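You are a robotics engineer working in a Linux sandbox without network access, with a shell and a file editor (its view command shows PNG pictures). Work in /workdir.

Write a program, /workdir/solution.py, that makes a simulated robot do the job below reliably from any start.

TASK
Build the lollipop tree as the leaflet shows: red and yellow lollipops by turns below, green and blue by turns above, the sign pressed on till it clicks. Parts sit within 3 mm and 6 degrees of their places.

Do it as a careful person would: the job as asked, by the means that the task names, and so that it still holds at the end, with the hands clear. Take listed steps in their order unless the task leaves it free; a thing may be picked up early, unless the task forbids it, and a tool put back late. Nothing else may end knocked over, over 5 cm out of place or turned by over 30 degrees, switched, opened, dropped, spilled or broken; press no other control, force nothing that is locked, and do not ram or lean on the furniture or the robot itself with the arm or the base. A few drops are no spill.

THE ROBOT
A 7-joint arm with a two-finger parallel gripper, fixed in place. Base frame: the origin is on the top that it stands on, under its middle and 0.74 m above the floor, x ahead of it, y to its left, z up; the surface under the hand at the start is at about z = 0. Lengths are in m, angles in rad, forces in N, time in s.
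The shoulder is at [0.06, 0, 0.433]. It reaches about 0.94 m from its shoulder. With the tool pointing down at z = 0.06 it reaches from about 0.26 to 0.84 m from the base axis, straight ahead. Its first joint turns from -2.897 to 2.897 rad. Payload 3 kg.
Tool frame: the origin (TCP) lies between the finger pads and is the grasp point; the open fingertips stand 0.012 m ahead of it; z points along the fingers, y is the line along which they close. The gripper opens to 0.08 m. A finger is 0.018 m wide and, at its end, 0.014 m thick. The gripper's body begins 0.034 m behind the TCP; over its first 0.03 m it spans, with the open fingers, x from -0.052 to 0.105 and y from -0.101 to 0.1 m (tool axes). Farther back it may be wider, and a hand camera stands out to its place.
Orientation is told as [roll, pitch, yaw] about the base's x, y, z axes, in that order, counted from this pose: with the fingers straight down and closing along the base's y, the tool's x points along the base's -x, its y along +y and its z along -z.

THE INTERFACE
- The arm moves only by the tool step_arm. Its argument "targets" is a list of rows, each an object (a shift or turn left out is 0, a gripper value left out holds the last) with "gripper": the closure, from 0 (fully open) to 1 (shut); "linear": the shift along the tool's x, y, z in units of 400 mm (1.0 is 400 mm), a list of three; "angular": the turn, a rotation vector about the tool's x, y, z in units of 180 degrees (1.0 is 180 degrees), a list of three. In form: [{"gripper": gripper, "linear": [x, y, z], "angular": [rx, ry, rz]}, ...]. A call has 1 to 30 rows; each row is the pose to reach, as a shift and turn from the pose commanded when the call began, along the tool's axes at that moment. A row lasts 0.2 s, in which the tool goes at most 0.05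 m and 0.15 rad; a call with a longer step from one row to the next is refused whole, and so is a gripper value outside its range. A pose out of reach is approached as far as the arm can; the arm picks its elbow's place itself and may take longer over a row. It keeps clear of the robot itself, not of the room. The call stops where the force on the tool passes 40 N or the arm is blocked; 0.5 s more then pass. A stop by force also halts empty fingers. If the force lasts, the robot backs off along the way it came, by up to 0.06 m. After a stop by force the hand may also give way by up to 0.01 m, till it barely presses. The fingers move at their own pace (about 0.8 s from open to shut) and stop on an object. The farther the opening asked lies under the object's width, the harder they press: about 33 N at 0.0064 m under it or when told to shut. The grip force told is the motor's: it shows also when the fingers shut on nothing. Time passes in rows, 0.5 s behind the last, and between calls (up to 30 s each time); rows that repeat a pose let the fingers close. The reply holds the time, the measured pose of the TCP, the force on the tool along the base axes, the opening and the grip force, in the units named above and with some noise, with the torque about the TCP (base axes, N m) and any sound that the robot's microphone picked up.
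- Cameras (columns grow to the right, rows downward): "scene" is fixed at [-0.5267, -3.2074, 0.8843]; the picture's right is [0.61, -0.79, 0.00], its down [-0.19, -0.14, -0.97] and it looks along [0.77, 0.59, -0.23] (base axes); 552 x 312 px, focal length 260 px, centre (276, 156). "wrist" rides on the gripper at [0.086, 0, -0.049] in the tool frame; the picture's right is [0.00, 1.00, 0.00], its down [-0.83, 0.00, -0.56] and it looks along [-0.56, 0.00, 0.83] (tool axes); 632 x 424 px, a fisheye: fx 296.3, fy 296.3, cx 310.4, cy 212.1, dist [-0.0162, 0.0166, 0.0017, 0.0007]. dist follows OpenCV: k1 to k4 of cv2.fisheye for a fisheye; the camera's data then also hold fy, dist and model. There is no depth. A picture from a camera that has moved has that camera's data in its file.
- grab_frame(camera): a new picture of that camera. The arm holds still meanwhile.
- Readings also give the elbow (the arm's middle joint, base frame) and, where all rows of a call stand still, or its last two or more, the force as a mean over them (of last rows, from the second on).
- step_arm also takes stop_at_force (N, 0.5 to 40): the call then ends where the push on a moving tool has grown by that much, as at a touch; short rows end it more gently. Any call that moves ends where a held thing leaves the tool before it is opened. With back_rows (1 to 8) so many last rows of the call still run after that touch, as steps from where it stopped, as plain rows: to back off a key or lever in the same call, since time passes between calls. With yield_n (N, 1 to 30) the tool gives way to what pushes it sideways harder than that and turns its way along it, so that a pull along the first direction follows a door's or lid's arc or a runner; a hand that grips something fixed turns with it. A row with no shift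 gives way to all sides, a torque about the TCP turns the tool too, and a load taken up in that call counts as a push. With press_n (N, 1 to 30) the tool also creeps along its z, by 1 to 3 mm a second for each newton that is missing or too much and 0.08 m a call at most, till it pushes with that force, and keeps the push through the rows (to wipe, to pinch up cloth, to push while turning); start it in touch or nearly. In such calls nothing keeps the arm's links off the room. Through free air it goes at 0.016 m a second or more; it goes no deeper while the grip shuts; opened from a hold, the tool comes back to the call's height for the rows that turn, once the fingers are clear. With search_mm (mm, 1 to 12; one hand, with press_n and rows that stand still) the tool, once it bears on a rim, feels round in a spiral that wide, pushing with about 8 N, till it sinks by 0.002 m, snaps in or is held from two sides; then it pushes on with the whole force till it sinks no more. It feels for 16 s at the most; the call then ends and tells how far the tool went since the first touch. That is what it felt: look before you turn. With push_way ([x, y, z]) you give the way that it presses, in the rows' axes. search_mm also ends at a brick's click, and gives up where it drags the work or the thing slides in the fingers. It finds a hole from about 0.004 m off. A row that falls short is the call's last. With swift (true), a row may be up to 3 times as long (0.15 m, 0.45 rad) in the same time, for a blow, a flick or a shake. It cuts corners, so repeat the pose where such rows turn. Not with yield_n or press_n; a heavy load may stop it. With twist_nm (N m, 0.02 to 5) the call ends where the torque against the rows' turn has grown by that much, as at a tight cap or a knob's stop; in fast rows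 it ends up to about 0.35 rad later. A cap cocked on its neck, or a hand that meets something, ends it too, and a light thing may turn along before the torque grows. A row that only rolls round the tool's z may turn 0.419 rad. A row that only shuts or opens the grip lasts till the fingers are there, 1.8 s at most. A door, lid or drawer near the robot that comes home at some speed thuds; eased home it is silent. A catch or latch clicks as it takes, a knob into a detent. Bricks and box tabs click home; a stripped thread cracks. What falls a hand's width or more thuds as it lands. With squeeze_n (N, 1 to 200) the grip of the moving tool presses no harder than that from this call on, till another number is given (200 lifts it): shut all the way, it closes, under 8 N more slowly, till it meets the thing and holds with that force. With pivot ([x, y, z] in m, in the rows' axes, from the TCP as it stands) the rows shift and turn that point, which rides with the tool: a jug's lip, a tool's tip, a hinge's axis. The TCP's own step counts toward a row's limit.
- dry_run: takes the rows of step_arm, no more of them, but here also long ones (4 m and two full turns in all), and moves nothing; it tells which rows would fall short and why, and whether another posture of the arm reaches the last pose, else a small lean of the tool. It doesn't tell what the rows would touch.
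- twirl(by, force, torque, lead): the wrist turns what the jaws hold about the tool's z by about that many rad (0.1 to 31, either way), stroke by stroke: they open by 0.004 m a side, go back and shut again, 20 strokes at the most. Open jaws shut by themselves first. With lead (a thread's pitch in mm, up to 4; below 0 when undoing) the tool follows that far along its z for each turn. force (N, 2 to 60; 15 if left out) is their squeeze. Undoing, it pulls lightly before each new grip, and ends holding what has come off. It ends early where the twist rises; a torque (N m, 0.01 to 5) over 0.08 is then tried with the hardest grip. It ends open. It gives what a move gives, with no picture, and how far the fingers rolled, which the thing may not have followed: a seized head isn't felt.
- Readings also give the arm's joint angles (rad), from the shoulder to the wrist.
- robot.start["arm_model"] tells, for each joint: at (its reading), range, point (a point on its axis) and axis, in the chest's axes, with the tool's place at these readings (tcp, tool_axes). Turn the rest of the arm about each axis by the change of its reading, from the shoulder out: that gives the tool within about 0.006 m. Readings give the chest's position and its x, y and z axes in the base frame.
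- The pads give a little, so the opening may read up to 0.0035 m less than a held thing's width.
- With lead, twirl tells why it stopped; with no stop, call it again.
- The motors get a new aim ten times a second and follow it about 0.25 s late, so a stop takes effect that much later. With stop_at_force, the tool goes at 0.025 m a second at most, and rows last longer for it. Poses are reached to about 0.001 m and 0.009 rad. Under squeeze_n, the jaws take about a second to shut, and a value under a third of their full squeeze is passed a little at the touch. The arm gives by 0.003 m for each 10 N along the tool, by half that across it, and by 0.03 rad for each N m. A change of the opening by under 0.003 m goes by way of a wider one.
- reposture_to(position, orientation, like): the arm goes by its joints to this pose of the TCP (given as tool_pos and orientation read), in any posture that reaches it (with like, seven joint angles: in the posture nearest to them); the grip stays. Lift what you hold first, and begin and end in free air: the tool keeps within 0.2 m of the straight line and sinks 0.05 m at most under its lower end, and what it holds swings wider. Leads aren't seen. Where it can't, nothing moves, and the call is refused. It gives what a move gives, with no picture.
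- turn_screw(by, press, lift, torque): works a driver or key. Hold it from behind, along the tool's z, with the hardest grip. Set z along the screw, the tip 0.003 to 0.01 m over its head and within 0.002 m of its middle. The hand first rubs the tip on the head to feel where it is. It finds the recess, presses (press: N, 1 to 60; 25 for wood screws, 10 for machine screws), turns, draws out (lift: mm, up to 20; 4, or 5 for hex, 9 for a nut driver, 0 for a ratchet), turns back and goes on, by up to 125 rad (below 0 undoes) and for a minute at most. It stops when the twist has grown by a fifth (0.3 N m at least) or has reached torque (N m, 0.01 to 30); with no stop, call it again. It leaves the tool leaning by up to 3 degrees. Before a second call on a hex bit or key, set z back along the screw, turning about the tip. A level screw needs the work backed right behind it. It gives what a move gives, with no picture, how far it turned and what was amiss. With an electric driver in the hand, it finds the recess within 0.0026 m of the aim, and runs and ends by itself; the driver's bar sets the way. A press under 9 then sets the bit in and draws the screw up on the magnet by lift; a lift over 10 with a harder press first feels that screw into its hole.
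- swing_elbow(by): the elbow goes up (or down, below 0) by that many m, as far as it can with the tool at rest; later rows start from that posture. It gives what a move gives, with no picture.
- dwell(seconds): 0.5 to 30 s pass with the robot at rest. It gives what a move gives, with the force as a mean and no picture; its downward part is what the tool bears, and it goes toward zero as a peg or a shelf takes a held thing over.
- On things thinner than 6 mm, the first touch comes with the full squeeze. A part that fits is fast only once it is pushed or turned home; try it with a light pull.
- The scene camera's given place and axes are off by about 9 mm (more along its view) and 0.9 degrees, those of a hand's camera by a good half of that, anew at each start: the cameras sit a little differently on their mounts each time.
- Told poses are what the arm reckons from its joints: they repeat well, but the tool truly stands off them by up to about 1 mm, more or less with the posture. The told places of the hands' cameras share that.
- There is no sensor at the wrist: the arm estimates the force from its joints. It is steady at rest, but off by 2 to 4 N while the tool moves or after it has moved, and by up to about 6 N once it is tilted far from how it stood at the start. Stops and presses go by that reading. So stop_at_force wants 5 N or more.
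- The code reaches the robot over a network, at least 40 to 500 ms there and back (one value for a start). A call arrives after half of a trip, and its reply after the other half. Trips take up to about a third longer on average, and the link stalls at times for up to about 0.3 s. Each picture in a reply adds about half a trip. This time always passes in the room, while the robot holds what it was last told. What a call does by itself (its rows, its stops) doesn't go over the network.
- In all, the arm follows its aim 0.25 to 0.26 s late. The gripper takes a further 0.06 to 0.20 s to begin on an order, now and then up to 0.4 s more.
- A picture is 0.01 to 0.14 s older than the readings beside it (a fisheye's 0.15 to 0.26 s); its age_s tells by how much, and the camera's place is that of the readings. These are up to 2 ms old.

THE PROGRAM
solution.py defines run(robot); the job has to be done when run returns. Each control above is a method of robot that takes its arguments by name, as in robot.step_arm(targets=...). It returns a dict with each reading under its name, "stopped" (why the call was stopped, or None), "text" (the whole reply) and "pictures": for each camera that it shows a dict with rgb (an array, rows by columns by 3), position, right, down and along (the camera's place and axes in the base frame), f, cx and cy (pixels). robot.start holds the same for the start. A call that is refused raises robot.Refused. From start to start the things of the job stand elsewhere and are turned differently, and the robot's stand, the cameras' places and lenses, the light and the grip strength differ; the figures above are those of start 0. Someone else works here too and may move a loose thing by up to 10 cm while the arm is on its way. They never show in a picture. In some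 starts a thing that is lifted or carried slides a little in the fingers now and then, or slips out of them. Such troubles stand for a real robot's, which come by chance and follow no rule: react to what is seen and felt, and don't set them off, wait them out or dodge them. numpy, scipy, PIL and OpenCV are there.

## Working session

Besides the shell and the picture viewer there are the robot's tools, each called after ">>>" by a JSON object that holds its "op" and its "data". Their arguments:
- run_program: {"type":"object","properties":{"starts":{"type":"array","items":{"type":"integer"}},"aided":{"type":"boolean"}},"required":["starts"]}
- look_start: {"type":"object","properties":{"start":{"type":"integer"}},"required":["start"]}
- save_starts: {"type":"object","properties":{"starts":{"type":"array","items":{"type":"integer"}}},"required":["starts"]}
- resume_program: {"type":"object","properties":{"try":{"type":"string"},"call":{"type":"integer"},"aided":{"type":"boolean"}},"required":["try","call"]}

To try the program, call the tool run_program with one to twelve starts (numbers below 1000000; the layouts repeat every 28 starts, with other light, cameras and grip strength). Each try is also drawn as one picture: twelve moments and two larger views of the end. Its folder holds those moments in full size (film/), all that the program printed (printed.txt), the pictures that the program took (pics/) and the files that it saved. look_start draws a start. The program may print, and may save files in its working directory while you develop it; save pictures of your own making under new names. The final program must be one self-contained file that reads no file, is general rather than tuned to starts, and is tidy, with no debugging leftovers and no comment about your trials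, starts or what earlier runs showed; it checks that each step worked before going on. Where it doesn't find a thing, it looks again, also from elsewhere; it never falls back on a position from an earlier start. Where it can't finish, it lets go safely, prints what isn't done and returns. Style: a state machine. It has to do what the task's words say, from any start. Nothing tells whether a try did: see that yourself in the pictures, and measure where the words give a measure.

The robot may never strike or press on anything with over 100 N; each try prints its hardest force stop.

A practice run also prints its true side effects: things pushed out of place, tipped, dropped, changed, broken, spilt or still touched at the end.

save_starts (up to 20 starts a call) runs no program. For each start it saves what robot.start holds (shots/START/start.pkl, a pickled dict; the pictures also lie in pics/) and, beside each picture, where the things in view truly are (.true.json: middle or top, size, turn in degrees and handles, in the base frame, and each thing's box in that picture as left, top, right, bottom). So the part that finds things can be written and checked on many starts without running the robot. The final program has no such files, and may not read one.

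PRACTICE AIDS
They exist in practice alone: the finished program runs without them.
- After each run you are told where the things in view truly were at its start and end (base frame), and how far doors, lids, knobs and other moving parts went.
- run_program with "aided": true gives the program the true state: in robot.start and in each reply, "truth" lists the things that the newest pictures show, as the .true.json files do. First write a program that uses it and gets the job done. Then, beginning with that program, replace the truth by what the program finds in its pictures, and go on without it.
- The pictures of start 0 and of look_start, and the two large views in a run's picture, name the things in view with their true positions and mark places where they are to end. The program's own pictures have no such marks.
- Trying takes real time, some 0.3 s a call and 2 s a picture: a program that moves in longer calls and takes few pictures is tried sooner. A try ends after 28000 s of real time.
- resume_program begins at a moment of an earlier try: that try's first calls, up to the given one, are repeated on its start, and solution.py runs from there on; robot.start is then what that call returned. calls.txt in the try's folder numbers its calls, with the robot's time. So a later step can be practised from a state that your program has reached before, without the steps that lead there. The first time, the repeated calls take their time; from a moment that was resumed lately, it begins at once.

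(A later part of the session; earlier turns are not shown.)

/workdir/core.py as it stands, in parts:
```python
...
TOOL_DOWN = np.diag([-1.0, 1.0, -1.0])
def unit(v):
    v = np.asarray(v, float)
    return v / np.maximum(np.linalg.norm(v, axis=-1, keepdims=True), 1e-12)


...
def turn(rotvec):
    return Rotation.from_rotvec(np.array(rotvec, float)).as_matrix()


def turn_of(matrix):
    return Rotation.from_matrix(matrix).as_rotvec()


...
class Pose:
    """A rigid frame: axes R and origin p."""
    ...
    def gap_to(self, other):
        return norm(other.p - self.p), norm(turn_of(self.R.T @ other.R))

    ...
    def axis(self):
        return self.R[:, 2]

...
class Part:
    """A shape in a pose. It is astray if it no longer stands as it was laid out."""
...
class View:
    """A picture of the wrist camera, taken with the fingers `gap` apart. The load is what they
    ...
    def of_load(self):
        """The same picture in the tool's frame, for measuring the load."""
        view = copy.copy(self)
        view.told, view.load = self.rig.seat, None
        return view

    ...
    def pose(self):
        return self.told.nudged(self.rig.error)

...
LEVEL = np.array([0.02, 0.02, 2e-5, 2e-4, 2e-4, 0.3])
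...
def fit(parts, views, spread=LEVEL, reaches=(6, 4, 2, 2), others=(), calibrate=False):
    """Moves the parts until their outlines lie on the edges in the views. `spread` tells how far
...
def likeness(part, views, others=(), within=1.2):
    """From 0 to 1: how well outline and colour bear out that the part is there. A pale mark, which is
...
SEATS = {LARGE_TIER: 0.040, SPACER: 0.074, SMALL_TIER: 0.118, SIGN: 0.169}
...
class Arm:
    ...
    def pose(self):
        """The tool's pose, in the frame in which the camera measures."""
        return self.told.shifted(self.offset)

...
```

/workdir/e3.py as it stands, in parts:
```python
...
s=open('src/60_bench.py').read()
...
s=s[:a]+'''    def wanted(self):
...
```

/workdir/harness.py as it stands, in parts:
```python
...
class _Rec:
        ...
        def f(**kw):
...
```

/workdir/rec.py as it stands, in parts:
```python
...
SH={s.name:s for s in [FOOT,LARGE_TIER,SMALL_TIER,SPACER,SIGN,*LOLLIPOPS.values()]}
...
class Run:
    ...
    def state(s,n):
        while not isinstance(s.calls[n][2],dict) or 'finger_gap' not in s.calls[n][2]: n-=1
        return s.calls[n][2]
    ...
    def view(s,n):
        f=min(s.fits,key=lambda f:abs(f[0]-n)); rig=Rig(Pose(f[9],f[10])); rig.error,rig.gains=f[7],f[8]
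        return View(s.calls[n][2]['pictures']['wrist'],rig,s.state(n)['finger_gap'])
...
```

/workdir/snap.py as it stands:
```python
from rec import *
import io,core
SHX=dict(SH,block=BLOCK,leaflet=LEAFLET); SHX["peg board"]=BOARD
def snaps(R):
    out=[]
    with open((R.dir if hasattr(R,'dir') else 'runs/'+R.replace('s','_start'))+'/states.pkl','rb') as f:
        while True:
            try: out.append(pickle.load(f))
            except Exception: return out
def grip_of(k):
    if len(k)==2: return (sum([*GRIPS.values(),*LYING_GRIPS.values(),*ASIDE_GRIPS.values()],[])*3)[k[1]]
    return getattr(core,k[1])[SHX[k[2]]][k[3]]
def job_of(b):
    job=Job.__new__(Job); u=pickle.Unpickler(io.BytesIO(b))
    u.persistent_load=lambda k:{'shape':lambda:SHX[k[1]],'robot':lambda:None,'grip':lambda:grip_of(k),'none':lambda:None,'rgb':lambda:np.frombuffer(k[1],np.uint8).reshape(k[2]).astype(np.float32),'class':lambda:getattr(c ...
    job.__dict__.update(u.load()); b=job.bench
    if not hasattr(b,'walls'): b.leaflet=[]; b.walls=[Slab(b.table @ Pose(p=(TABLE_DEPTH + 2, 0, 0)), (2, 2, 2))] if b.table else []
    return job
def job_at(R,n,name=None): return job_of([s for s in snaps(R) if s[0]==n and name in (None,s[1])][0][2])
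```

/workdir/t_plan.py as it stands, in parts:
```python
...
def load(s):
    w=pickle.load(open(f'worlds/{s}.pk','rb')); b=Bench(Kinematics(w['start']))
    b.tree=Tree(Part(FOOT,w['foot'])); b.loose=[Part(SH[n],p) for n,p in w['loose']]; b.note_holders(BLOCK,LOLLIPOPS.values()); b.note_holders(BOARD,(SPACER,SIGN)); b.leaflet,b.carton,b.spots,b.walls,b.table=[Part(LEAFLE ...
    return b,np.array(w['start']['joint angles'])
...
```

```bash
cd /workdir; cat src/30_camera.py | sed -n 1,86p
```

```text
# ---------------------------------------------------------------- camera

def told_pose(picture):
    u, _, vt = np.linalg.svd(np.array([picture['right'], picture['down'], picture['along']]).T)
    return Pose(u @ vt, picture['position'])


class Rig:
    """What is known about the wrist camera: its told seat on the tool, how far it truly sits
    off that (a twist), and the gains that balance the table to TABLE_RGB."""

    def __init__(self, seat):
        self.seat, self.error, self.gains = seat, np.zeros(6), None


class View:
    """A picture of the wrist camera, taken with the fingers `gap` apart. The load is what they
    hold, as a part in the tool's frame."""

    def __init__(self, picture, rig, gap, load=None):
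        self.rgb = np.asarray(picture['rgb'], np.float32)
        self.light = linear(self.rgb)
        self.told, self.rig = told_pose(picture), rig
        self.focal = np.array([picture['f'], picture.get('fy', picture['f'])])
        self.centre = np.array([picture['cx'], picture['cy']])
        self.dist = np.append(np.array(picture.get('dist', np.zeros(4)))[::-1], 1)
        self.size = np.array(self.rgb.shape[1::-1])
        self.hand = np.concatenate([finger_boxes(gap), PALM_BOX])
        self.load, self.masks = load, {}

    def of_load(self):
        """The same picture in the tool's frame, for measuring the load."""
        view = copy.copy(self)
        view.told, view.load = self.rig.seat, None
        return view

    @property
    def pose(self):
        return self.told.nudged(self.rig.error)

    @property
    def tool(self):
        return self.told @ self.rig.seat.inverse()

    def project(self, points):
        local = self.pose.inverse()(points)
        radius = np.maximum(norm(local[..., :2]), 1e-9)
        theta = np.minimum(np.arctan2(radius, local[..., 2]), 1.6)
        bent = theta * np.polyval(self.dist, theta * theta)
        return local[..., :2] * (bent / radius)[..., None] * self.focal + self.centre

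    def sight(self, points):
        """The points' pixels, and which of them lie within the picture, clear of the hand and its load."""
        pixels = self.project(points).astype(np.float32)
        shown = (np.all((pixels > 3) & (pixels < self.size - 4), -1)
                 & (norm((pixels - self.centre) / self.focal) < 1.03))
        doubtful = shown & (pixels[..., 1] > self.centre[1])
        into_tool = self.tool.inverse()
        shown[doubtful] = ~boxes_between(self.hand, into_tool(self.pose.p), into_tool(points[doubtful]), 0.001)
        if self.load:
            shown[shown] = ~self.load.hides(into_tool(points[shown]), into_tool(self.pose.p))
        return pixels, shown

    def shows(self, points, others=()):
        """Which points are in sight and not hidden by the other parts."""
        shown = self.sight(points)[1]
        for other in others:
            if shown.any():
                shown &= ~other.hides(points, self.pose.p)
        return shown

    def sample(self, image, pixels):
        flat = np.asarray(pixels, np.float32).reshape(-1, 2)
        block = np.resize(flat, (len(flat) // 1024 + 1, 1024, 2))
        values = cv2.remap(image, block, None, cv2.INTER_LINEAR, borderMode=cv2.BORDER_REPLICATE)
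        return values.reshape((-1,) + image.shape[2:])[:len(flat)].reshape(pixels.shape[:-1] + image.shape[2:])

    def mask(self, paint):
        """1 where the picture has this paint, else 0."""
        if self.rig.gains is None:
            return PAINTS[paint].covers(cv2.cvtColor(self.rgb, cv2.COLOR_RGB2HSV)).astype(np.float32)
        if paint not in self.masks:
            balanced = cv2.GaussianBlur(self.rgb, (0, 0), 0.8) * self.rig.gains.astype(np.float32)
            self.masks[paint] = PAINTS[paint].covers(cv2.cvtColor(balanced, cv2.COLOR_RGB2HSV)).astype(np.float32)
        return self.masks[paint]
```

```bash
cd /workdir; cut -c1-170 runs/028_start40/log.txt | grep -v travel | awk '/\[33\].*choose/,/\[150\]/' | grep -v "has_moved False" | sed -n 1,112p
```

```text
[33] t=39 choose 
   route large tier [258.6, 57.0, -0.0]  ( 3.32 (0.0 0.0) 0.0 0.0) 0.96 [-0.26  0.3   0.77  2.74  2.29 -0.28  1.58] 1.6s
[33] t=39 approach large tier
   fit@40 large tier x1 score 1.00 shift [0.2, 1.3, -0.2] turn [-0.0, 0.0, 0.0]
   fit@42 large tier x1 score 0.99 shift [-0.3, -0.1, 0.0] turn [0.0, -0.1, -0.0]
   fit@44 large tier x1 score 0.99 shift [0.0, 0.0, 0.2] turn [0.0, -0.0, 0.0]
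[44] t=81 grasp large tier
[47] t=86 gauge large tier
   fit@48 held large tier x1 score 0.99 shift [-0.2, -0.3, -0.2] turn [0.1, 0.1, -0.0]
   fit@48 held large tier x1 score 0.99 shift [-0.1, -0.3, -0.2] turn [0.0, 0.0, -0.0]
   fit@48 held large tier x3 score 0.99 shift [1.8, -0.0, 0.1] turn [0.8, -4.4, -0.0]
   gauged [-0.2, -0.3, -0.2]
[48] t=86 carry large tier
   REFUSED reposture_to it found no way there; nothing moved
   route large tier [258.6, 58.2, 0.0]  2.1 0.03 [ 0.15 -0.13  0.    2.72 -0.    0.54  1.02] 7.0s
[53] t=95 align large tier
   fit@55 held large tier x1 score 0.93 shift [0.1, -0.0, -0.0] turn [0.0, 0.0, -0.0]
   fit@55 foot x1 score 1.00 shift [0.0, 0.3, -0.0] turn [-0.0, 0.0, -0.0]
   fit@57 held large tier x1 score 0.92 shift [0.1, -0.0, -0.1] turn [0.0, 0.0, -0.0]
   fit@57 foot x1 score 1.00 shift [0.0, -0.2, 0.0] turn [-0.0, 0.0, -0.0]
   fit@59 held large tier x1 score 0.92 shift [0.1, -0.0, -0.0] turn [0.0, 0.0, -0.0]
   fit@59 foot x1 score 1.00 shift [0.1, -0.1, 0.0] turn [-0.0, 0.0, -0.0]
[60] t=102 thread large tier
   call 61 step_arm stopped: stopped in row 7: the force on the tool changed by as much a heard: None [1.3, 0.8, -0.2]
   push 60.5
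   SETBACK The large tier did not go onto the pole. | stopped in row 7: the force on the tool changed by as much as was aske
[61] t=104 recover large tier
[62] t=106 gauge large tier
   fit@63 held large tier x1 score 0.92 shift [0.1, -0.0, -0.0] turn [0.0, -0.1, -0.1]
   fit@63 held large tier x1 score 0.92 shift [0.1, -0.0, -0.0] turn [0.0, -0.0, -0.1]
   fit@63 held large tier x3 score 0.92 shift [1.9, -0.0, 0.1] turn [0.8, -4.6, -0.0]
   gauged [0.1, -0.0, -0.0]
[63] t=106 carry large tier
   route large tier [258.6, 58.2, 0.0]  6.02 0.03 [ 0.15 -0.13 -0.    2.72  0.    0.54 -2.91] 6.4s
[65] t=114 align large tier
   fit@67 held large tier x1 score 1.00 shift [0.1, 0.1, 0.1] turn [-0.0, -0.1, -0.0]
   fit@67 foot x1 score 1.00 shift [-0.1, 0.4, 0.0] turn [0.0, -0.0, 0.0]
   fit@69 held large tier x1 score 1.00 shift [0.1, 0.1, 0.1] turn [-0.0, -0.1, -0.0]
   fit@69 foot x1 score 1.00 shift [-0.3, -0.0, 0.0] turn [0.0, -0.0, 0.0]
   fit@71 held large tier x1 score 1.00 shift [0.1, 0.1, 0.1] turn [-0.0, -0.1, -0.0]
   fit@71 foot x1 score 1.00 shift [-0.1, 0.4, 0.0] turn [0.0, -0.0, 0.0]
[72] t=120 thread large tier
   push -0.7
[74] t=129 release large tier
[76] t=132 check large tier
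   fit@77 large tier x1 score 0.94 shift [0.2, -0.4, -0.1] turn [0.2, 0.2, -0.0]
[77] t=132 choose large tier
   route spacer [825.5, 109.3, 12.0]  ( 2.27 (-0.3 0.0) 0.0 0.0) 0.04 [ 0.25  1.   -0.1   1.28 -0.26  0.74 -1.88] 0.4s
[77] t=132 approach spacer
   fit@83 spacer x1 score 1.00 shift [-1.3, -0.4, -0.1] turn [0.4, 0.4, 0.0]
   fit@85 spacer x1 score 0.97 shift [-1.2, 1.2, -0.3] turn [1.1, 1.0, 0.0]
   fit@87 spacer x1 score 0.92 shift [-0.3, 0.6, 0.9] turn [1.0, 0.8, 0.1]
[87] t=147 grasp spacer
[90] t=152 gauge spacer
   fit@91 held spacer x1 score 0.83 shift [1.2, -0.2, 1.7] turn [-2.1, -1.9, 0.0]
   has_moved True
   fit@91 held spacer x22 score 0.94 shift [2.5, -0.1, 2.7] turn [-0.0, -0.0, -0.0]
   fit@91 held spacer x17 score 0.76 shift [14.4, 0.1, 9.4] turn [-29.0, -24.1, -0.1]
   gauged [4.1, -0.0, -1.5]
   fit@94 held spacer x1 score 0.87 shift [2.2, -0.3, -0.0] turn [-1.5, -1.0, 0.0]
   has_moved True
   fit@94 held spacer x22 score 0.87 shift [2.2, -0.5, 3.5] turn [-0.0, 0.0, -0.0]
   fit@94 held spacer x17 score 0.89 shift [15.7, 0.2, 8.9] turn [-28.9, -23.8, -0.2]
   gauged [3.7, -0.2, -1.5]
[94] t=157 carry spacer
   route spacer [822.8, 110.7, 12.5]  4.36 0.0 [0.15 0.01 0.   2.49 0.02 0.95 0.06] 2.3s
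[95] t=159 align spacer
   fit@97 held spacer x1 score 0.80 shift [-0.7, -0.1, 0.8] turn [-0.4, -0.6, -0.0]
   fit@97 large tier x1 score 0.99 shift [0.5, -1.1, 0.4] turn [0.4, 0.1, 0.2]
   fit@99 held spacer x1 score 0.79 shift [-0.7, -0.1, 0.9] turn [-0.4, -0.7, -0.0]
   fit@99 large tier x1 score 0.97 shift [0.1, 0.3, 0.4] turn [0.1, 0.1, -0.1]
[100] t=165 thread spacer
   call 101 step_arm stopped: stopped in row 6: the force on the tool changed by as much a heard: None [1.6, 0.4, 0.3]
   push 66.3
   SETBACK The spacer did not go onto the pole. | stopped in row 6: the force on the tool changed by as much as was aske
[101] t=167 recover spacer
[102] t=169 gauge spacer
   fit@103 held spacer x1 score 0.79 shift [-0.7, -0.0, 0.9] turn [-0.6, -0.7, -0.0]
   fit@103 held spacer x1 score 0.89 shift [-0.2, -0.1, 0.2] turn [-0.0, -0.0, -0.0]
   fit@103 held spacer x3 score 0.82 shift [1.7, 0.0, 1.2] turn [-4.1, -3.6, -0.0]
   gauged [-0.5, -0.0, 0.8]
[103] t=169 carry spacer
   route spacer [822.8, 110.7, 12.5]  4.89 0.0 [ 0.19 -0.02  0.    2.52 -0.15  0.91 -0.3 ] 1.7s
[104] t=171 align spacer
   fit@106 held spacer x1 score 0.83 shift [-0.4, -0.1, 0.5] turn [-0.1, -0.3, 0.0]
   fit@106 large tier x1 score 1.00 shift [-0.2, -0.1, 0.1] turn [0.4, 0.4, 0.0]
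   fit@108 held spacer x1 score 0.83 shift [-0.3, -0.1, 0.4] turn [-0.0, -0.3, 0.0]
   fit@108 large tier x1 score 0.99 shift [-0.0, 0.0, 0.2] turn [0.2, 0.1, -0.0]
[109] t=176 thread spacer
   push -0.1
[111] t=185 release spacer
[113] t=188 check spacer
   fit@114 spacer x1 score 0.68 shift [-0.7, 0.0, -0.0] turn [0.0, -0.0, 0.0]
[114] t=188 choose spacer
   route small tier [661.9, -26.9, 0.0]  ( 0.7 (0.0 0.0) 0.0 0.0) 0.04 [-0.05  0.6   0.    2.    0.    0.54 -1.  ] 0.2s
[114] t=188 approach small tier
   fit@120 small tier x1 score 1.00 shift [-0.8, -0.1, 0.0] turn [0.1, -0.2, 0.1]
   fit@122 small tier x1 score 0.97 shift [-0.1, 0.2, 0.4] turn [-0.1, 0.1, -0.2]
   fit@124 small tier x1 score 0.95 shift [0.1, 0.0, 0.0] turn [0.2, 0.0, 0.1]
[124] t=203 grasp small tier
[127] t=208 gauge small tier
   fit@128 held small tier x1 score 0.89 shift [0.3, -0.1, -0.2] turn [0.2, -0.5, -0.0]
   fit@128 held small tier x1 score 0.92 shift [0.5, -0.2, -0.2] turn [0.0, -0.0, 0.0]
   fit@128 held small tier x3 score 0.89 shift [1.5, 0.1, 0.1] turn [-2.7, 3.0, -0.0]
   gauged [0.4, -0.1, -0.2]
[128] t=208 carry small tier
   route small tier [661.1, -26.8, 0.4]  0.0 0.02 [ 0.15 -0.11  0.    2.72 -0.    0.55 -0.28] 3.0s
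[129] t=211 align small tier
   fit@131 held small tier x1 score 0.80 shift [-0.6, -0.1, 0.2] turn [0.0, 0.3, -0.1]
   fit@131 large tier x1 score 0.99 shift [-0.1, -0.2, 0.2] turn [0.1, 0.1, 0.1]
   fit@133 held small tier x1 score 0.83 shift [-0.8, -0.1, 0.2] turn [0.1, 0.2, 0.0]
   fit@133 large tier x1 score 0.97 shift [-0.2, 0.2, 0.1] turn [0.0, -0.1, -0.1]
```

```bash
cd /workdir; cat > t_gold.py <<'E'
from snap import *
import copy
for r in sys.argv[1:]:
    R=Run(r); S=snaps(R)
    g=[s for s in S if s[1]=='grasp'][0]; j=job_of(g[2]); n1=g[0]
    rig=j.arm.rig; e0=rig.error.copy()
    def V(n): return View(R.calls[n][2]['pictures']['wrist'],rig,R.state(n)['finger_gap'])
    looks=[n for n in R.looks() if n<=n1]
    views=[V(n) for n in looks]
    parts=[copy.copy(p) for p in [j.bench.tree.stack[0]]+[p for p in j.bench.loose if p.shape in SEATS]]
    p0=[p.pose for p in parts]
    print(r,len(views),'e0',e0*1000)
    for k in range(2): fit(parts,views,reaches=(4,3,2,2),calibrate=True)
    print('  +close',(rig.error-e0)*1000, [ (p.shape.name[:5],((p.pose.p-q.p)*1000)[:2]) for p,q in zip(parts,p0)])
    rig.error=e0.copy()
    for k in range(2): fit(parts,views,spread=LEVEL*[1,1,100,1,1,1],reaches=(4,3,2,2),calibrate=True)
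    print('  +z free',(rig.error-e0)*1000, [ (p.shape.name[:5],((p.pose.p-q.p)*1000)) for p,q in zip(parts,p0)])
E
python3 t_gold.py 028s40 028s52 028s41 028s59; grep -n "def nudged" -A6 src/10_geometry.py
```

```text
028s40 12 e0 [ 2.61  1.77 -8.4   4.06  3.01 -1.7 ]
  +close [ 0.66 -0.16  0.01 -0.37 -1.78  2.55] [('foot', array([0.05, 0.  ])), ('small', array([-0.33, -0.62])), ('large', array([ 0.01, -0.41])), ('space', array([ 0.04, -1.15])), ('sign', array([-0.11, -1.43]))]
  +z free [ 0.69 -0.67  0.63 -1.04 -1.84  2.41] [('foot', array([ 0.06,  0.02, -0.39])), ('small', array([-0.63, -0.48,  0.09])), ('large', array([ 0.01, -0.44, -0.79])), ('space', array([-0.62, -1.23,  0.22])), ('sign', array([-1.17, -1.32,  0.43]))]
028s52 12 e0 [-0.28 -2.65  1.62 -4.9   3.32  5.97]
  +close [-0.5  -0.04  0.   -0.08  0.99  0.83] [('foot', array([-0.02, -0.01])), ('space', array([-0.09, -0.11])), ('large', array([-0.09, -0.37])), ('small', array([-0.1 , -0.11])), ('sign', array([-0.03, -0.12]))]
  +z free [-0.47 -0.1   0.16 -0.3   0.94  0.84] [('foot', array([-0.03, -0.01,  0.14])), ('space', array([-0.72,  0.09,  1.26])), ('large', array([-0.08, -0.36, -0.19])), ('small', array([-0.32,  0.02,  0.41])), ('sign', array([-1.72,  0.09,  1.61]))]
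028s41 12 e0 [  6.52   0.84  -2.43  -3.21   2.78 -11.03]
  +close [-1.08 -0.26 -0.   -0.74  1.88  3.3 ] [('foot', array([0.02, 0.01])), ('small', array([-0.04, -0.59])), ('large', array([-0.57, -0.67])), ('space', array([-0.28, -0.78])), ('sign', array([ 1.41, -2.06]))]
  +z free [-1.07 -0.46  0.39 -0.77  1.8   3.49] [('foot', array([ 0.03,  0.02, -0.2 ])), ('small', array([ 0.04, -0.64, -0.56])), ('large', array([-0.64, -0.63, -0.45])), ('space', array([ 0.13, -0.8 , -1.24])), ('sign', array([ 2.78, -2.34, -1.73]))]
028s59 12 e0 [-0.16 -3.56  1.13  3.39  2.71 -3.58]
  +close [ 0.47 -0.31 -0.13 -0.74 -1.07  0.19] [('foot', array([-0.02, -0.  ])), ('space', array([ 0.34, -0.47])), ('small', array([ 0.09, -0.08])), ('large', array([-0.11,  0.43])), ('sign', array([ 0.36, -0.79]))]
  +z free [ 0.48 -0.75  0.5  -1.15 -1.08  0.12] [('foot', array([-0.02,  0.  , -0.58])), ('space', array([ 0.44, -0.8 ,  0.63])), ('small', array([ 0.2 , -0.29, -0.02])), ('large', array([-0.06,  0.42, -0.78])), ('sign', array([ 0.73, -1.89,  1.03]))]
63:    def nudged(self, twist):
64-        """Shifted by twist[:3] and turned by twist[3:], both along its own axes."""
65-        return self @ Pose(turn(twist[3:]), twist[:3])
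66-
67-    def towards(self, other, share):
68-        return Pose(self.R @ turn(share * turn_of(self.R.T @ other.R)), self.p + share * (other.p - self.p))
69-
```

```bash
cd /workdir; cat > t_held.py <<'E'
from rec import *
import os,core
def cases(name):
    out=[]
    for d in sorted(glob.glob('runs/0[12]*_start*')):
        if not os.path.exists(d+'/fits.pkl') or int(d[5:8])<14: continue
        try: R=Run(d[5:])
        except Exception as e: continue
        F=[f for f in pickle.load(open(d+'/fits.pkl','rb')) if f[1]==name+'*']
        if not F: continue
        L0=Pose(F[0][4],F[0][5]); ns=sorted({f[0] for f in F})[:4]
        for n in ns:
            try: v=R.view(n)
            except Exception: continue
            out.append((d[5:],n,L0,v.rgb.astype(np.uint8),R.calls[n][2]['pictures']['wrist'],v.rig,R.state(n)['finger_gap']))
    return out
if __name__=='__main__':
    for name in ('sign','spacer'):
        c=[(a,b,L,p,rig,g) for a,b,L,_,p,rig,g in cases(name)]; print(name,len(c)); pickle.dump(c,open(f'tmp/held_{name}.pkl','wb'))
E
time python3 t_held.py
```

```text
sign 68
spacer 83
real	0m7.746s
user	0m3.702s
sys	0m3.587s
```

```bash
cd /workdir; cat > t_held2.py <<'E'
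from rec import *
name=sys.argv[1]; shape=SH[name]
C=pickle.load(open(f'tmp/held_{name}.pkl','rb')); last=None; D=[]
for r,n,L,pic,rig,gap in C:
    v=View(pic,rig,gap).of_load(); p=Part(shape,L)
    fit([p],[v],np.array([.004,.004,.004,.05,.1,.05]),(6,4,2,2,2))
    eye=v.pose; ray=unit(L.p-eye.p); d=p.pose.p-L.p; t=np.degrees(turn_of(p.pose.R@L.R.T))
    pitch=np.arctan2(L.axis[0],-L.axis[2])
    s=likeness(p,[v],within=1.2)
    print(r.ljust(14) if r!=last else ' '*14,n,f'pitch {pitch:5.2f} depth {d@ray*1000:5.1f} up {d@np.cross(ray,[0,1,0])*1000:5.1f} side {d[1]*1000:5.1f} turn',t.round(1),f'score {s:.2f}') if r!=last or len(sys.argv)>2 else 0
    last=r; D.append((d@ray*1000,t[1],s))
D=np.array(D); ok=D[:,2]>.7; print(ok.sum(),np.median(D[ok],0),D[ok].std(0))
E
python3 t_held2.py sign; python3 t_held2.py spacer
```

```text
020_start3     150 pitch -0.27 depth  -3.1 up   0.1 side   0.3 turn [ 0.5 -0.2  0.4] score 0.94
020_start6     143 pitch -0.44 depth  -0.3 up   0.0 side  -0.5 turn [-0.1  0.1  0. ] score 0.96
021_start19    215 pitch -0.45 depth   0.0 up   0.0 side  -0.7 turn [ 0.4  0.6 -0. ] score 0.95
021_start3     139 pitch -0.26 depth  -0.9 up  -0.3 side  -4.6 turn [ 2.5  1.4 -4.4] score 0.57
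021_start6     211 pitch -0.45 depth  -1.1 up  -0.2 side   0.5 turn [-0.2  0.2 -0.4] score 0.95
024_start30    137 pitch  0.31 depth  -0.5 up  -0.2 side   1.0 turn [-0.5  0.6 -0.4] score 0.95
024_start32    196 pitch -0.25 depth   0.0 up  -0.3 side   0.5 turn [ 0.3  0.2 -0. ] score 0.95
024_start33    130 pitch -0.45 depth  -0.5 up  -0.0 side  -0.8 turn [0.2 1.  0.2] score 0.89
024_start35    134 pitch -0.01 depth   0.3 up  -0.0 side  -0.0 turn [ 0.1 -0.   0.1] score 0.97
025_start38    126 pitch -0.44 depth  -0.0 up  -0.0 side  -0.3 turn [0.3 0.4 0.7] score 0.88
025_start55    255 pitch -0.75 depth  -0.6 up  -0.4 side   0.6 turn [0.4 0.2 0.2] score 0.95
026_start14    228 pitch -0.24 depth   0.1 up  -0.1 side  -0.0 turn [ 0.1  0.5 -0.1] score 0.96
026_start20    171 pitch -0.46 depth   0.2 up   0.0 side   0.5 turn [-0.3 -0.3 -0.4] score 0.91
026_start3     276 pitch -0.26 depth   0.2 up   0.1 side  -0.2 turn [-0.   0.4 -0.1] score 0.94
026_start5     192 pitch -0.59 depth  -0.9 up   0.1 side  -0.5 turn [ 0.1 -0.3  0.7] score 0.94
026_start9     196 pitch -0.44 depth  -0.1 up  -0.2 side  -0.2 turn [0.2 0.5 0.1] score 0.96
028_start40    162 pitch -0.45 depth   0.5 up   0.5 side   0.0 turn [ 0.1  0.2 -0. ] score 0.96
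028_start41    138 pitch -0.25 depth  -0.1 up   0.1 side   0.4 turn [ 0.2 -0.5 -0.4] score 0.89
028_start52    307 pitch -0.61 depth  -2.7 up  -0.8 side   0.0 turn [0.1 2.2 0.3] score 0.93
028_start59    137 pitch -0.26 depth  -0.3 up   0.5 side  -0.4 turn [ 0.3 -1.3  0.3] score 0.95
64 [-0.13  0.29  0.93] [1.24 1.09 0.03]
019_start3     75 pitch -0.25 depth  -0.5 up   0.3 side   0.3 turn [-0.3 -0.6  0.1] score 0.97
019_start6     74 pitch -0.01 depth   0.2 up   0.1 side   0.4 turn [-0.3  1.2  0. ] score 1.00
020_start3     75 pitch -0.25 depth   1.2 up  -0.5 side  -0.3 turn [ 0.8  1.5 -0.2] score 0.86
020_start6     78 pitch -0.00 depth   0.2 up  -0.3 side   0.3 turn [-0.1  1.8  0. ] score 0.99
021_start19    75 pitch -0.26 depth   0.5 up  -0.1 side  -0.9 turn [-0.7  0.1  0.2] score 0.92
021_start3     72 pitch -0.25 depth   1.3 up   0.0 side   0.1 turn [ 0.   2.2 -0. ] score 0.86
021_start4     73 pitch -0.25 depth   1.2 up  -0.3 side   0.6 turn [-0.3  1.4  0.1] score 0.93
021_start6     74 pitch -0.00 depth   0.3 up  -0.3 side   0.8 turn [-0.2  1.7  0. ] score 1.00
024_start30    73 pitch -0.45 depth   0.9 up   0.2 side   0.0 turn [-0.6 -1.5  0.3] score 0.98
024_start32    76 pitch -0.26 depth   1.1 up  -0.4 side  -0.6 turn [ 0.   1.6 -0. ] score 0.93
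024_start33    72 pitch -0.45 depth  -0.2 up  -0.3 side  -0.1 turn [-0.5  0.7  0.2] score 1.00
024_start35    80 pitch -0.00 depth   0.4 up  -0.1 side   0.2 turn [-0.1  1.1  0. ] score 1.00
025_start38    73 pitch -0.45 depth   0.2 up   0.0 side   0.8 turn [-0.5  0.4  0.2] score 0.89
025_start55    204 pitch -0.45 depth   0.1 up   0.0 side  -0.1 turn [ 0.  0. -0.] score 1.00
026_start14    122 pitch -0.25 depth   0.2 up  -0.1 side  -0.1 turn [-0.2  0.5  0.1] score 0.87
026_start20    118 pitch -0.25 depth  -0.4 up  -0.2 side  -0.6 turn [-0.3  0.5  0.1] score 0.99
026_start27    76 pitch -0.24 depth   0.2 up  -0.7 side   0.7 turn [-0.3  3.1  0.1] score 0.91
026_start3     73 pitch -0.26 depth   1.3 up  -0.4 side   0.1 turn [ 0.2  2.3 -0. ] score 0.89
026_start5     85 pitch -0.46 depth   0.1 up  -0.4 side   0.5 turn [-1.   0.2  0.5] score 0.96
026_start9     124 pitch -0.26 depth   0.7 up  -0.6 side   0.7 turn [-0.   2.8  0. ] score 0.93
028_start40    91 pitch  0.32 depth   1.7 up  -2.2 side  -0.3 turn [0.2 3.7 0.1] score 0.81
028_start41    74 pitch  0.02 depth  -2.1 up  -1.6 side   0.7 turn [0.1 3.4 0. ] score 1.00
028_start52    74 pitch -0.25 depth  -0.7 up  -0.3 side   0.7 turn [-0.1  2.4  0. ] score 0.91
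028_start59    76 pitch -0.24 depth  -1.2 up  -0.6 side   0.2 turn [-0.2  1.6  0. ] score 0.99
83 [0.11 0.82 0.96] [2.22 5.43 0.06]
```

```bash
cd /workdir; cut -c1-200 runs/028_start40/log.txt | awk '/\[358\].*choose/,/\[372\]/' | head -20; python3 - <<'E'
from rec import *
R=Run('028s40')
def P(r): return Pose(Rotation.from_euler('xyz', r['orientation']).as_matrix() @ TOOL_DOWN, r['tool_pos'])
for a,b in ((359,370),(398,408),(476,486)):
  for n in range(a,b):
    c=R.calls[n]
    if c[0]=='grab_frame' or not isinstance(c[2],dict): print(n,c[0]); continue
    s=''
    if c[0]=='step_arm' and 'linear' in c[1]['targets'][-1]:
        t=c[1]['targets'][-1]; goal=P(R.state(n-1))@Pose(turn(np.array(t['angular'])*np.pi),np.array(t['linear'])*.4); s=f"rows {len(c[1]['targets'])} miss {(goal.p-P(c[2]).p)*1000} {goal.gap_to(P(c[2]))[1]:.3f}"
    print(n,c[0],np.array(c[2]['tool_pos']),np.array(c[2]['joint angles']),s,c[2].get('stopped'),c[2]['contact_force'])
print(R.calls[367][2]['text'][:600])
E
```

```text
[358] t=656 choose red lollipop
   route red lollipop [136.5, 244.6, 89.0] (large tier 1.0) ( 3.67 (-0.2 0.15) 0.0 0.0) 2.4 [ 1.47  0.17  0.17  2.66  2.47 -0.45  1.73] 3.1s
[358] t=656 approach red lollipop
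   travel [0.19, 0.33, 0.33, 0.21]
   fit@365 red head x1 score 0.80 shift [0.8, 1.9, -0.0] turn [-0.0, 0.0, -0.0]
   fit@365 red head x1 score 0.80 shift [0.8, 1.9, -0.0] turn [-0.0, 0.0, -0.0]
   fit@367 red head x1 score 0.74 shift [-1.0, -0.4, -0.0] turn [0.0, -0.0, 0.0]
   fit@367 red head x1 score 0.74 shift [-1.0, -0.4, -0.0] turn [0.0, -0.0, 0.0]
   SETBACK The hand did not get through. | 
[368] t=676 recover red lollipop
[369] t=679 survey red lollipop
[371] t=681 search red lollipop
   travel [0.21, 0.33, 0.41, 0.41]
   travel [0.41, 0.41, 0.41, 0.41]
   travel [0.41, 0.41, 0.41, 0.41]
   travel [0.41, 0.41, 0.41, 0.41]
   travel [0.41, 0.41, 0.33, 0.33]
   travel [0.33, 0.33, 0.33, 0.33]
   travel [0.33, 0.33, 0.33, 0.33]
   travel [0.33, 0.33, 0.33, 0.33]
359 reposture_to [ 0.5  -0.03  0.33] [-0.29  0.12  0.07  2.17  0.37  1.39 -2.5 ]  None [0.3, -1.6, -1.6]
360 reposture_to [0.51 0.34 0.39] [ 0.17 -0.04  0.47  2.37  1.56  0.44 -0.63]  None [0.9, -0.4, 0.6]
361 reposture_to [0.16 0.32 0.33] [ 1.12 -0.2   0.38  2.56  2.76 -0.51  1.24]  None [-0.6, 1.2, 0.8]
362 reposture_to [0.14 0.26 0.21] [ 1.43  0.17  0.21  2.66  2.46 -0.46  1.74]  None [0.0, 3.1, 1.1]
363 step_arm [0.14 0.26 0.21] [ 1.43  0.17  0.21  2.66  2.46 -0.46  1.74]  None [0.1, 2.6, 0.9]
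364 step_arm [0.14 0.26 0.21] [ 1.43  0.17  0.21  2.66  2.46 -0.46  1.74] rows 2 miss [-0.4   0.34  0.07] 0.004 None [0.2, 2.7, 1.0]
365 grab_frame
366 step_arm [0.13 0.25 0.12] [ 2.04  0.45 -0.26  2.67  2.32 -0.16  2.09] rows 10 miss [ 0.86 -0.35  0.07] 0.011 None [0.5, 1.3, 1.5]
367 grab_frame
368 step_arm [0.13 0.25 0.11] [ 2.07  0.49 -0.29  2.67  2.33 -0.13  2.09] rows 5 miss [  6.44  -1.59 -25.87] 0.010 None [0.8, -0.1, 2.2]
369 step_arm [0.14 0.26 0.21] [ 1.77  0.18 -0.14  2.64  2.57 -0.43  1.62] rows 11 miss [ 0.23 -0.22  0.  ] 0.006 None [-1.2, 2.6, 1.7]
398 reposture_to [0.42 0.34 0.39] [ 0.55 -0.25  0.08  2.62 -1.36  0.1  -0.66]  None [1.1, 0.1, 1.1]
399 reposture_to [0.16 0.32 0.33] [ 1.08 -0.2  -0.01  2.56 -2.77 -0.51 -2.89]  None [2.3, 0.0, -1.0]
400 reposture_to [0.14 0.26 0.21] [ 1.45  0.1  -0.44  2.69 -2.61 -0.34 -3.15]  None [-0.4, 1.6, 0.1]
401 step_arm [0.14 0.26 0.21] [ 1.45  0.1  -0.44  2.69 -2.61 -0.34 -3.15]  None [-0.1, 1.0, 0.0]
402 step_arm [0.14 0.26 0.21] [ 1.45  0.09 -0.43  2.69 -2.61 -0.33 -3.16] rows 2 miss [-0.58  0.07 -0.07] 0.007 None [-0.3, 0.1, 0.2]
403 grab_frame
404 step_arm [0.14 0.24 0.12] [ 0.5   0.39  0.37  2.73 -2.42 -0.01 -3.54] rows 10 miss [ 0.93 -0.59 -0.13] 0.007 None [0.1, 0.1, 0.3]
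405 grab_frame
406 step_arm [0.14 0.24 0.12] [ 0.5   0.39  0.37  2.73 -2.42 -0.01 -3.55] rows 5 miss [ -0.82   4.23 -34.94] 0.007 None [-0.1, 0.1, 0.5]
407 step_arm [0.14 0.26 0.21] [ 1.24  0.09 -0.22  2.69 -2.65 -0.33 -3.12] rows 11 miss [-0.2   0.54  0.49] 0.008 None [0.7, -0.1, -0.1]
476 reposture_to [0.43 0.32 0.39] [ 0.77 -0.25  0.07  2.62  1.4   0.13  1.42]  None [1.9, -1.3, 1.5]
477 reposture_to [0.16 0.32 0.33] [ 1.44 -0.2   0.02  2.56  2.77 -0.51  1.23]  None [0.2, 0.4, 0.5]
478 reposture_to [0.14 0.26 0.21] [ 1.41  0.07  0.19  2.75  2.47 -0.3   1.73]  None [0.9, 0.2, 0.1]
479 step_arm [0.14 0.26 0.21] [ 1.41  0.07  0.19  2.74  2.47 -0.3   1.72]  None [0.8, 0.0, 0.2]
480 step_arm [0.14 0.26 0.21] [ 1.41  0.07  0.19  2.74  2.47 -0.3   1.72] rows 2 miss [ 0.01  0.35 -0.22] 0.001 None [0.7, 0.0, 0.2]
481 grab_frame
482 step_arm [0.13 0.24 0.12] [ 2.28  0.43 -0.56  2.75  2.48  0.05  1.91] rows 10 miss [-0.94 -0.43  0.18] 0.001 None [0.6, 0.5, 0.4]
483 grab_frame
484 step_arm [0.13 0.24 0.12] [ 2.28  0.45 -0.56  2.75  2.49  0.07  1.91] rows 5 miss [  4.4    2.8  -30.95] 0.002 None [0.0, -0.3, 0.3]
485 step_arm [0.14 0.26 0.21] [ 1.85  0.07 -0.27  2.73  2.57 -0.29  1.6 ] rows 11 miss [-0.27  0.55 -0.26] 0.004 None [0.4, 1.0, -0.3]
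taken
```

```bash
cd /workdir; cat src/20_kinematics.py src/55_plan.py
```

```text
# ---------------------------------------------------------------- kinematics

JOINT_MARGINS = np.array([0.1, 0.1, 0.1, 0.06, 0.1, 0.06, 0.15])
MOST_LEAN_BACK = 0.7


class Kinematics:
    """Forward and inverse kinematics of the arm, for many postures at once."""

    def __init__(self, start):
        model = start['arm_model']
        chest = Pose(np.array(start['chest axes']).T, start['chest position'])
        self.zero = np.array(model['at'])
        self.low, self.high = np.array(model['range']).T
        self.low[1] = max(self.low[1], -MOST_LEAN_BACK)
        self.points = chest(model['point'])
        self.axes = unit(np.array(model['axis']) @ chest.R.T)
        u, _, vt = np.linalg.svd(np.array(model['tool_axes']).T)
        self.tool = chest @ Pose(u @ vt, model['tcp'])
        self.skew = np.cross(np.eye(3)[None], self.axes[:, None])

    def forward(self, q):
        """Tool axes, tool places, joint points and joint axes for postures q (n x 7)."""
        change = np.atleast_2d(q) - self.zero
        n = len(change)
        R, p = np.tile(np.eye(3), (n, 1, 1)), np.zeros((n, 3))
        points, axes = np.empty((n, 7, 3)), np.empty((n, 7, 3))
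        for j, K in enumerate(self.skew):
            points[:, j], axes[:, j] = R @ self.points[j] + p, R @ self.axes[j]
            angle = change[:, j, None, None]
            R = R @ (np.eye(3) + np.sin(angle) * K + (1 - np.cos(angle)) * (K @ K))
            p = points[:, j] - R @ self.points[j]
        return R @ self.tool.R, R @ self.tool.p + p, points, axes

    def poses(self, q):
        return [Pose(R, p) for R, p in zip(*self.forward(q)[:2])]

    def natural(self, poses, twist=0.0):
        """Elbow-up postures, with this twist of the forearm, from which to solve for the poses."""
        R = np.array([pose.R for pose in poses])
        wrist = np.array([pose.p for pose in poses]) - 0.2 * R[:, :, 2]
        q = np.tile([0, 0.4, 0, 2.8, twist, 0.15, 0] if twist else [0, 0.3, 0, 2.1, 0, 0.75, 0], (len(R), 1))
        q[:, 0] = bearing(wrist - self.points[0])
        middle = (self.low[6] + self.high[6]) / 2
        q[:, 6] = middle + wrap(q[:, 0] - bearing(R[:, :, 1]) + np.pi / 2 - twist - middle)
        return q

    def strain(self, q):
        """How awkward the postures are: near a joint's limit, stretched out or twisted."""
        spare = np.minimum(q - self.low, self.high - q)
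        spare[:, 3] = np.minimum(spare[:, 3], q[:, 3] - 0.45)
        return np.sum((np.maximum(0.35 - spare, 0) / 0.25) ** 2, 1) + q[:, [2, 4]] ** 2 @ [0.6, 0.1]

    def inverse(self, poses, seeds=None, firmness=0.3, rounds=40):
        """Postures for the tool poses, and which of them were reached inside the joint limits.
        The firmness weighs the tool's turn against its place."""
        R, p = np.array([t.R for t in poses]), np.array([t.p for t in poses])
        low, high = self.low + JOINT_MARGINS, self.high - JOINT_MARGINS
        q = np.clip(self.natural(poses) if seeds is None else np.array(seeds, float), low, high)
        for k in range(rounds + 1):
            Rq, pq, points, axes = self.forward(q)
            error = np.hstack([p - pq, firmness * turn_of(R @ Rq.transpose(0, 2, 1))])
            if k == rounds:
                return q, norm(error) < 5e-4
            J = np.concatenate([np.cross(axes, pq[:, None] - points), firmness * axes], 2).transpose(0, 2, 1)
            pull = 0.5 * (np.maximum(low + 0.35 - q, 0) - np.maximum(q - high + 0.35, 0))
            pull[:, [2, 4]] -= [0.3, 0.1] * q[:, [2, 4]]
            pull *= k < rounds - 8
            free = np.ones_like(q)
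            for _ in range(2):
                Jf, wish = J * free[:, None], pull * free
                rest = error - (Jf @ wish[..., None])[..., 0]
                gain = np.linalg.solve(Jf @ Jf.transpose(0, 2, 1) + 2e-4 * np.eye(6), rest[..., None])
                step = wish + (Jf.transpose(0, 2, 1) @ gain)[..., 0]
                free = free * ~(((q <= low) & (step < 0)) | ((q >= high) & (step > 0)))
            step *= np.minimum(1, 0.4 / np.maximum(np.abs(step).max(1, keepdims=True), 1e-9))
            q = np.clip(q + step, low, high)
# ---------------------------------------------------------------- room to move

SHOULDER = np.array([0.06, 0.0, 0.433])
FINGER_ROOM, BODY_ROOM, TRAVEL_ROOM = 0.006, 0.02, 0.03
LEAST_ROOM = 0.25
ARM_BEADS = ((0, 0), (0, 0.078), (0.2, 0.03), (0.2, 0.07), (0.4, 0.04), (0.6, 0), (1, 0))
LINK_RADII = np.array([0.06] * 9 + [0.125])
FOREARM_TWISTS = (0.0, 1.9, -1.9)


def box_beads(low, high, radius):
    """Spheres that fill a box."""
    steps = [np.linspace(a + radius, b - radius, int((b - a) / radius)) for a, b in zip(low, high)]
    centres = np.stack(np.meshgrid(*steps), -1).reshape(-1, 3)
    return np.column_stack([centres, np.full(len(centres), radius)])


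ROBOT_BEADS = np.vstack([box_beads((0.08, -0.13, 0.055), (0.145, 0.22, 0.1), 0.015),
                         box_beads((-0.1, -0.14, 0.03), (0.11, 0.23, 0.11), 0.03),
                         [[0.06, 0, z, 0.092] for z in np.arange(0.12, 0.46, 0.03)]])


class Obstacles:
    """What the arm has to keep clear of: beads (x, y, z, radius) and slabs."""

    def __init__(self, beads, slabs):
        self.beads, self.halves = beads, np.array([slab.half for slab in slabs]).reshape(-1, 3)
        self.axes = np.array([slab.pose.R for slab in slabs]).reshape(-1, 3, 3)
        self.middles = np.array([slab.pose.p for slab in slabs]).reshape(-1, 3)

    def in_slabs(self, points):
        """The points (... x 3) in the frame of each slab (... x slabs x 3)."""
        return np.einsum('sij,...si->...sj', self.axes, points[..., None, :] - self.middles)

    def from_points(self, points, within=0.2):
        """How far each point is from the nearest obstacle, as far as that is within the limit."""
        beads = self.beads[self.beads[:, 2] + self.beads[:, 3] > np.min(points[..., 2], initial=1) - within]
        gaps = (norm(points[..., None, :] - beads[:, :3]) - beads[:, 3],
                norm(np.maximum(np.abs(self.in_slabs(points)) - self.halves, 0)))
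        return np.min(np.concatenate(gaps, -1), -1, initial=within)

    def from_boxes(self, pose, boxes, within):
        """Like from_points, for boxes in this pose; the table counts too. A box is at least as far
        from a slab as it is along any of their axes or of the directions across these."""
        local, radii = pose.inverse()(self.beads[:, :3]), self.beads[:, 3:]
        close = np.all(np.maximum(boxes[:, 0].min(0) - local, local - boxes[:, 1].max(0)) - radii < within, 1)
        own = pose.R.T @ self.axes
        across = unit(np.cross(own[:, :, None], np.eye(3)).reshape(-1, 9, 3) + 1e-9)
        ways = np.concatenate([own, np.broadcast_to(np.eye(3), own.shape), across], 1)
        apart = (np.abs(ways @ self.in_slabs(pose(boxes.mean(1))).transpose(1, 2, 0))
                 - np.abs(ways) @ self.halves[..., None]
                 - np.abs(ways @ own.transpose(0, 2, 1)) @ (boxes[:, 1] - boxes[:, 0]).T / 2)
        return np.vstack([box_gaps(boxes, local[close]) - radii[close], apart.max(1), lowest(pose, boxes)]).min(0)


def box_room(poses, boxes, comfort, obstacles, pads=0.0):
    """For each pose, the free space round the boxes, less its pad, as a share of what is comfortable."""
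    return np.array([np.min((obstacles.from_boxes(pose, boxes, pad + np.max(comfort)) - pad) / comfort, initial=1)
                     for pose, pad in zip(poses, np.broadcast_to(pads, len(poses)))])


def hand_room(poses, gap, obstacles, pads=0.0):
    fingers = finger_boxes(gap)
    comfort = np.repeat([FINGER_ROOM, BODY_ROOM], [len(fingers), len(BODY_BOXES)])
    return box_room(poses, np.concatenate([fingers, BODY_BOXES]), comfort, obstacles, pads)


def link_room(kinematics, postures, obstacles):
    """Like hand_room, for the wrist, the forearm and the elbow."""
    R, _, points, axes = kinematics.forward(postures)
    flange, elbow, wrist, bulge = points[:, 6], points[:, 3], points[:, 5], axes[:, 5]
    centres = np.stack([flange - depth * R[:, :, 2] for depth in (0.03, 0.09, 0.14)]
                       + [wrist + share * (elbow - wrist) + side * bulge for share, side in ARM_BEADS], 1)
    return (np.minimum(obstacles.from_points(centres), centres[..., 2]) - LINK_RADII).min(1) / BODY_ROOM


def outwards(point):
    return (point - SHOULDER) * FLAT


def lifted(kinematics, posture, height):
    """A posture near this one with the tool at least that high, drawn to where the arm is at ease."""
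    pose = kinematics.poses(posture)[0]
    rise, out = height - pose.p[2], outwards(pose.p)
    if rise < 0.01:
        return posture
    drawn = np.clip(np.clip(norm(out), 0.35, 0.72) - norm(out), -rise / 2, rise / 2)
    return kinematics.inverse([pose.shifted(rise * UP + drawn * unit(out))], [posture], firmness=0.04, rounds=10)[0][0]


def room_at(poses, gap, load, obstacles, pads):
    """Like hand_room, for the hand with its load if it has one."""
    rooms = hand_room(poses, gap, obstacles, pads)
    if not load:
        return rooms
    return np.minimum(rooms, box_room([pose @ load.pose for pose in poses], load.shape.box, BODY_ROOM, obstacles, pads))


def travel_room(kinematics, stations, gap, load, obstacles):
    """The least room on a way that runs evenly through these postures. Away from its ends it has to
    keep wider of things."""
    postures = np.vstack([np.linspace(a, b, int(np.abs(b - a).max() / 0.04) + 2) for a, b in zip(stations, stations[1:])])
    poses = kinematics.poses(postures)
    gone = np.append(0, np.cumsum([norm(b.p - a.p) for a, b in zip(poses, poses[1:])]))
    pads = np.clip(0.2 * (np.minimum(gone, gone[-1] - gone) - 0.03), 0, TRAVEL_ROOM)
    rooms = np.minimum(room_at(poses, gap, load, obstacles, pads), link_room(kinematics, postures, obstacles) - pads / BODY_ROOM)
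    return rooms.min() + 1 - min(rooms[0], rooms[-1])


def travel_ways(kinematics, start, goal, least_height):
    """Ever higher ways from one posture to another: first direct ones, then by way of an upraised arm."""
    heights = np.arange(least_height, 0.5, 0.06)
    for upraised in (False, True):
        for height in heights:
            ends = [lifted(kinematics, posture, height) for posture in (start, goal)]
            middle = sum(pose.p for pose in kinematics.poses(ends))
            between = [np.array([bearing(middle), -0.1, 0, 1.9, 0, 1.0, (start[6] + goal[6]) / 2])] * upraised
            yield [start, ends[0], *between, ends[1], goal]


def travel_plan(kinematics, start, goal, least_height, gap, load, obstacles):
    """Postures that lead from start to goal, no higher than they have to; None if there is no room."""
    best, most = None, -0.7
    for plan in travel_ways(kinematics, start, goal, least_height):
        room = travel_room(kinematics, plan, gap, load, obstacles) - 0.6 * bool(load) * (len(plan) - 4)
        if room > most + 0.15:
            best, most = plan, room
        if most > 0.7:
            break
    return best


# ---------------------------------------------------------------- routes

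class Route:
    """A round for the tool: from hover by way of near to a contact, then by way of off back to hover."""

    def __init__(self, hover, near, contact, off, choice, cost):
        self.hover, self.near, self.contact, self.off = hover, near, contact, off
        self.choice, self.cost, self.posture = choice, cost, None

    def resembles(self, other):
        distance, angle = self.contact.gap_to(other.contact)
        return distance < 0.02 and angle < 0.45

    def poses(self):
        corners = [self.hover, self.near, self.contact, self.off, self.hover]
        return [a.towards(b, share) for a, b in zip(corners, corners[1:])
                for share in np.linspace(0, 1, int(a.gap_to(b)[0] / 0.015) + 2)[1:]]


def tightness(room):
    return 2 * (1 - room) ** 2


def trace(kinematics, routes, twist, obstacles):
    """The routes that the arm can follow with its forearm twisted so: their indices, the strain on
    the way and the posture at the hover."""
    legs = [(route.contact, route.off, route.near, route.near.towards(route.hover, 0.5), route.hover)
            for route in routes]
    alive, strain = np.arange(len(routes)), np.zeros(len(routes))
    postures = kinematics.natural([route.contact for route in routes], twist) if routes else []
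    for stage in range(5):
        if not len(alive):
            break
        solved, reached = kinematics.inverse([legs[k][stage] for k in alive], postures)
        reached &= (link_room(kinematics, solved, obstacles) > LEAST_ROOM)
        reached &= (stage == 0) | (np.abs(solved - postures).max(1) < 1.2)
        alive, postures, strain = alive[reached], solved[reached], np.maximum(strain, kinematics.strain(solved))[reached]
    return zip(alive, strain, postures)


def best_route(kinematics, routes, gap, obstacles):
    """The cheapest of the routes that the arm can follow with room to spare, or None."""
    rooms = hand_room([route.contact for route in routes], gap, obstacles)
    routes, rooms = [route for route, room in zip(routes, rooms) if room > LEAST_ROOM], rooms[rooms > LEAST_ROOM]
    best, least = None, np.inf
    for twist in FOREARM_TWISTS:
        if least < 1 or not routes:
            break
        traced = [(routes[k].cost + strain, k, posture) for k, strain, posture in trace(kinematics, routes, twist, obstacles)]
        for cost, k, posture in sorted(traced, key=lambda entry: entry[0] + tightness(rooms[entry[1]])):
            if cost + tightness(rooms[k]) > least - 0.05:
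                break
            room = hand_room(routes[k].poses(), gap, obstacles).min()
            if room > LEAST_ROOM and cost + tightness(room) < least:
                best, least = routes[k], cost + tightness(room)
                best.posture = posture
    if best:
        best.cost = least
    return best
```

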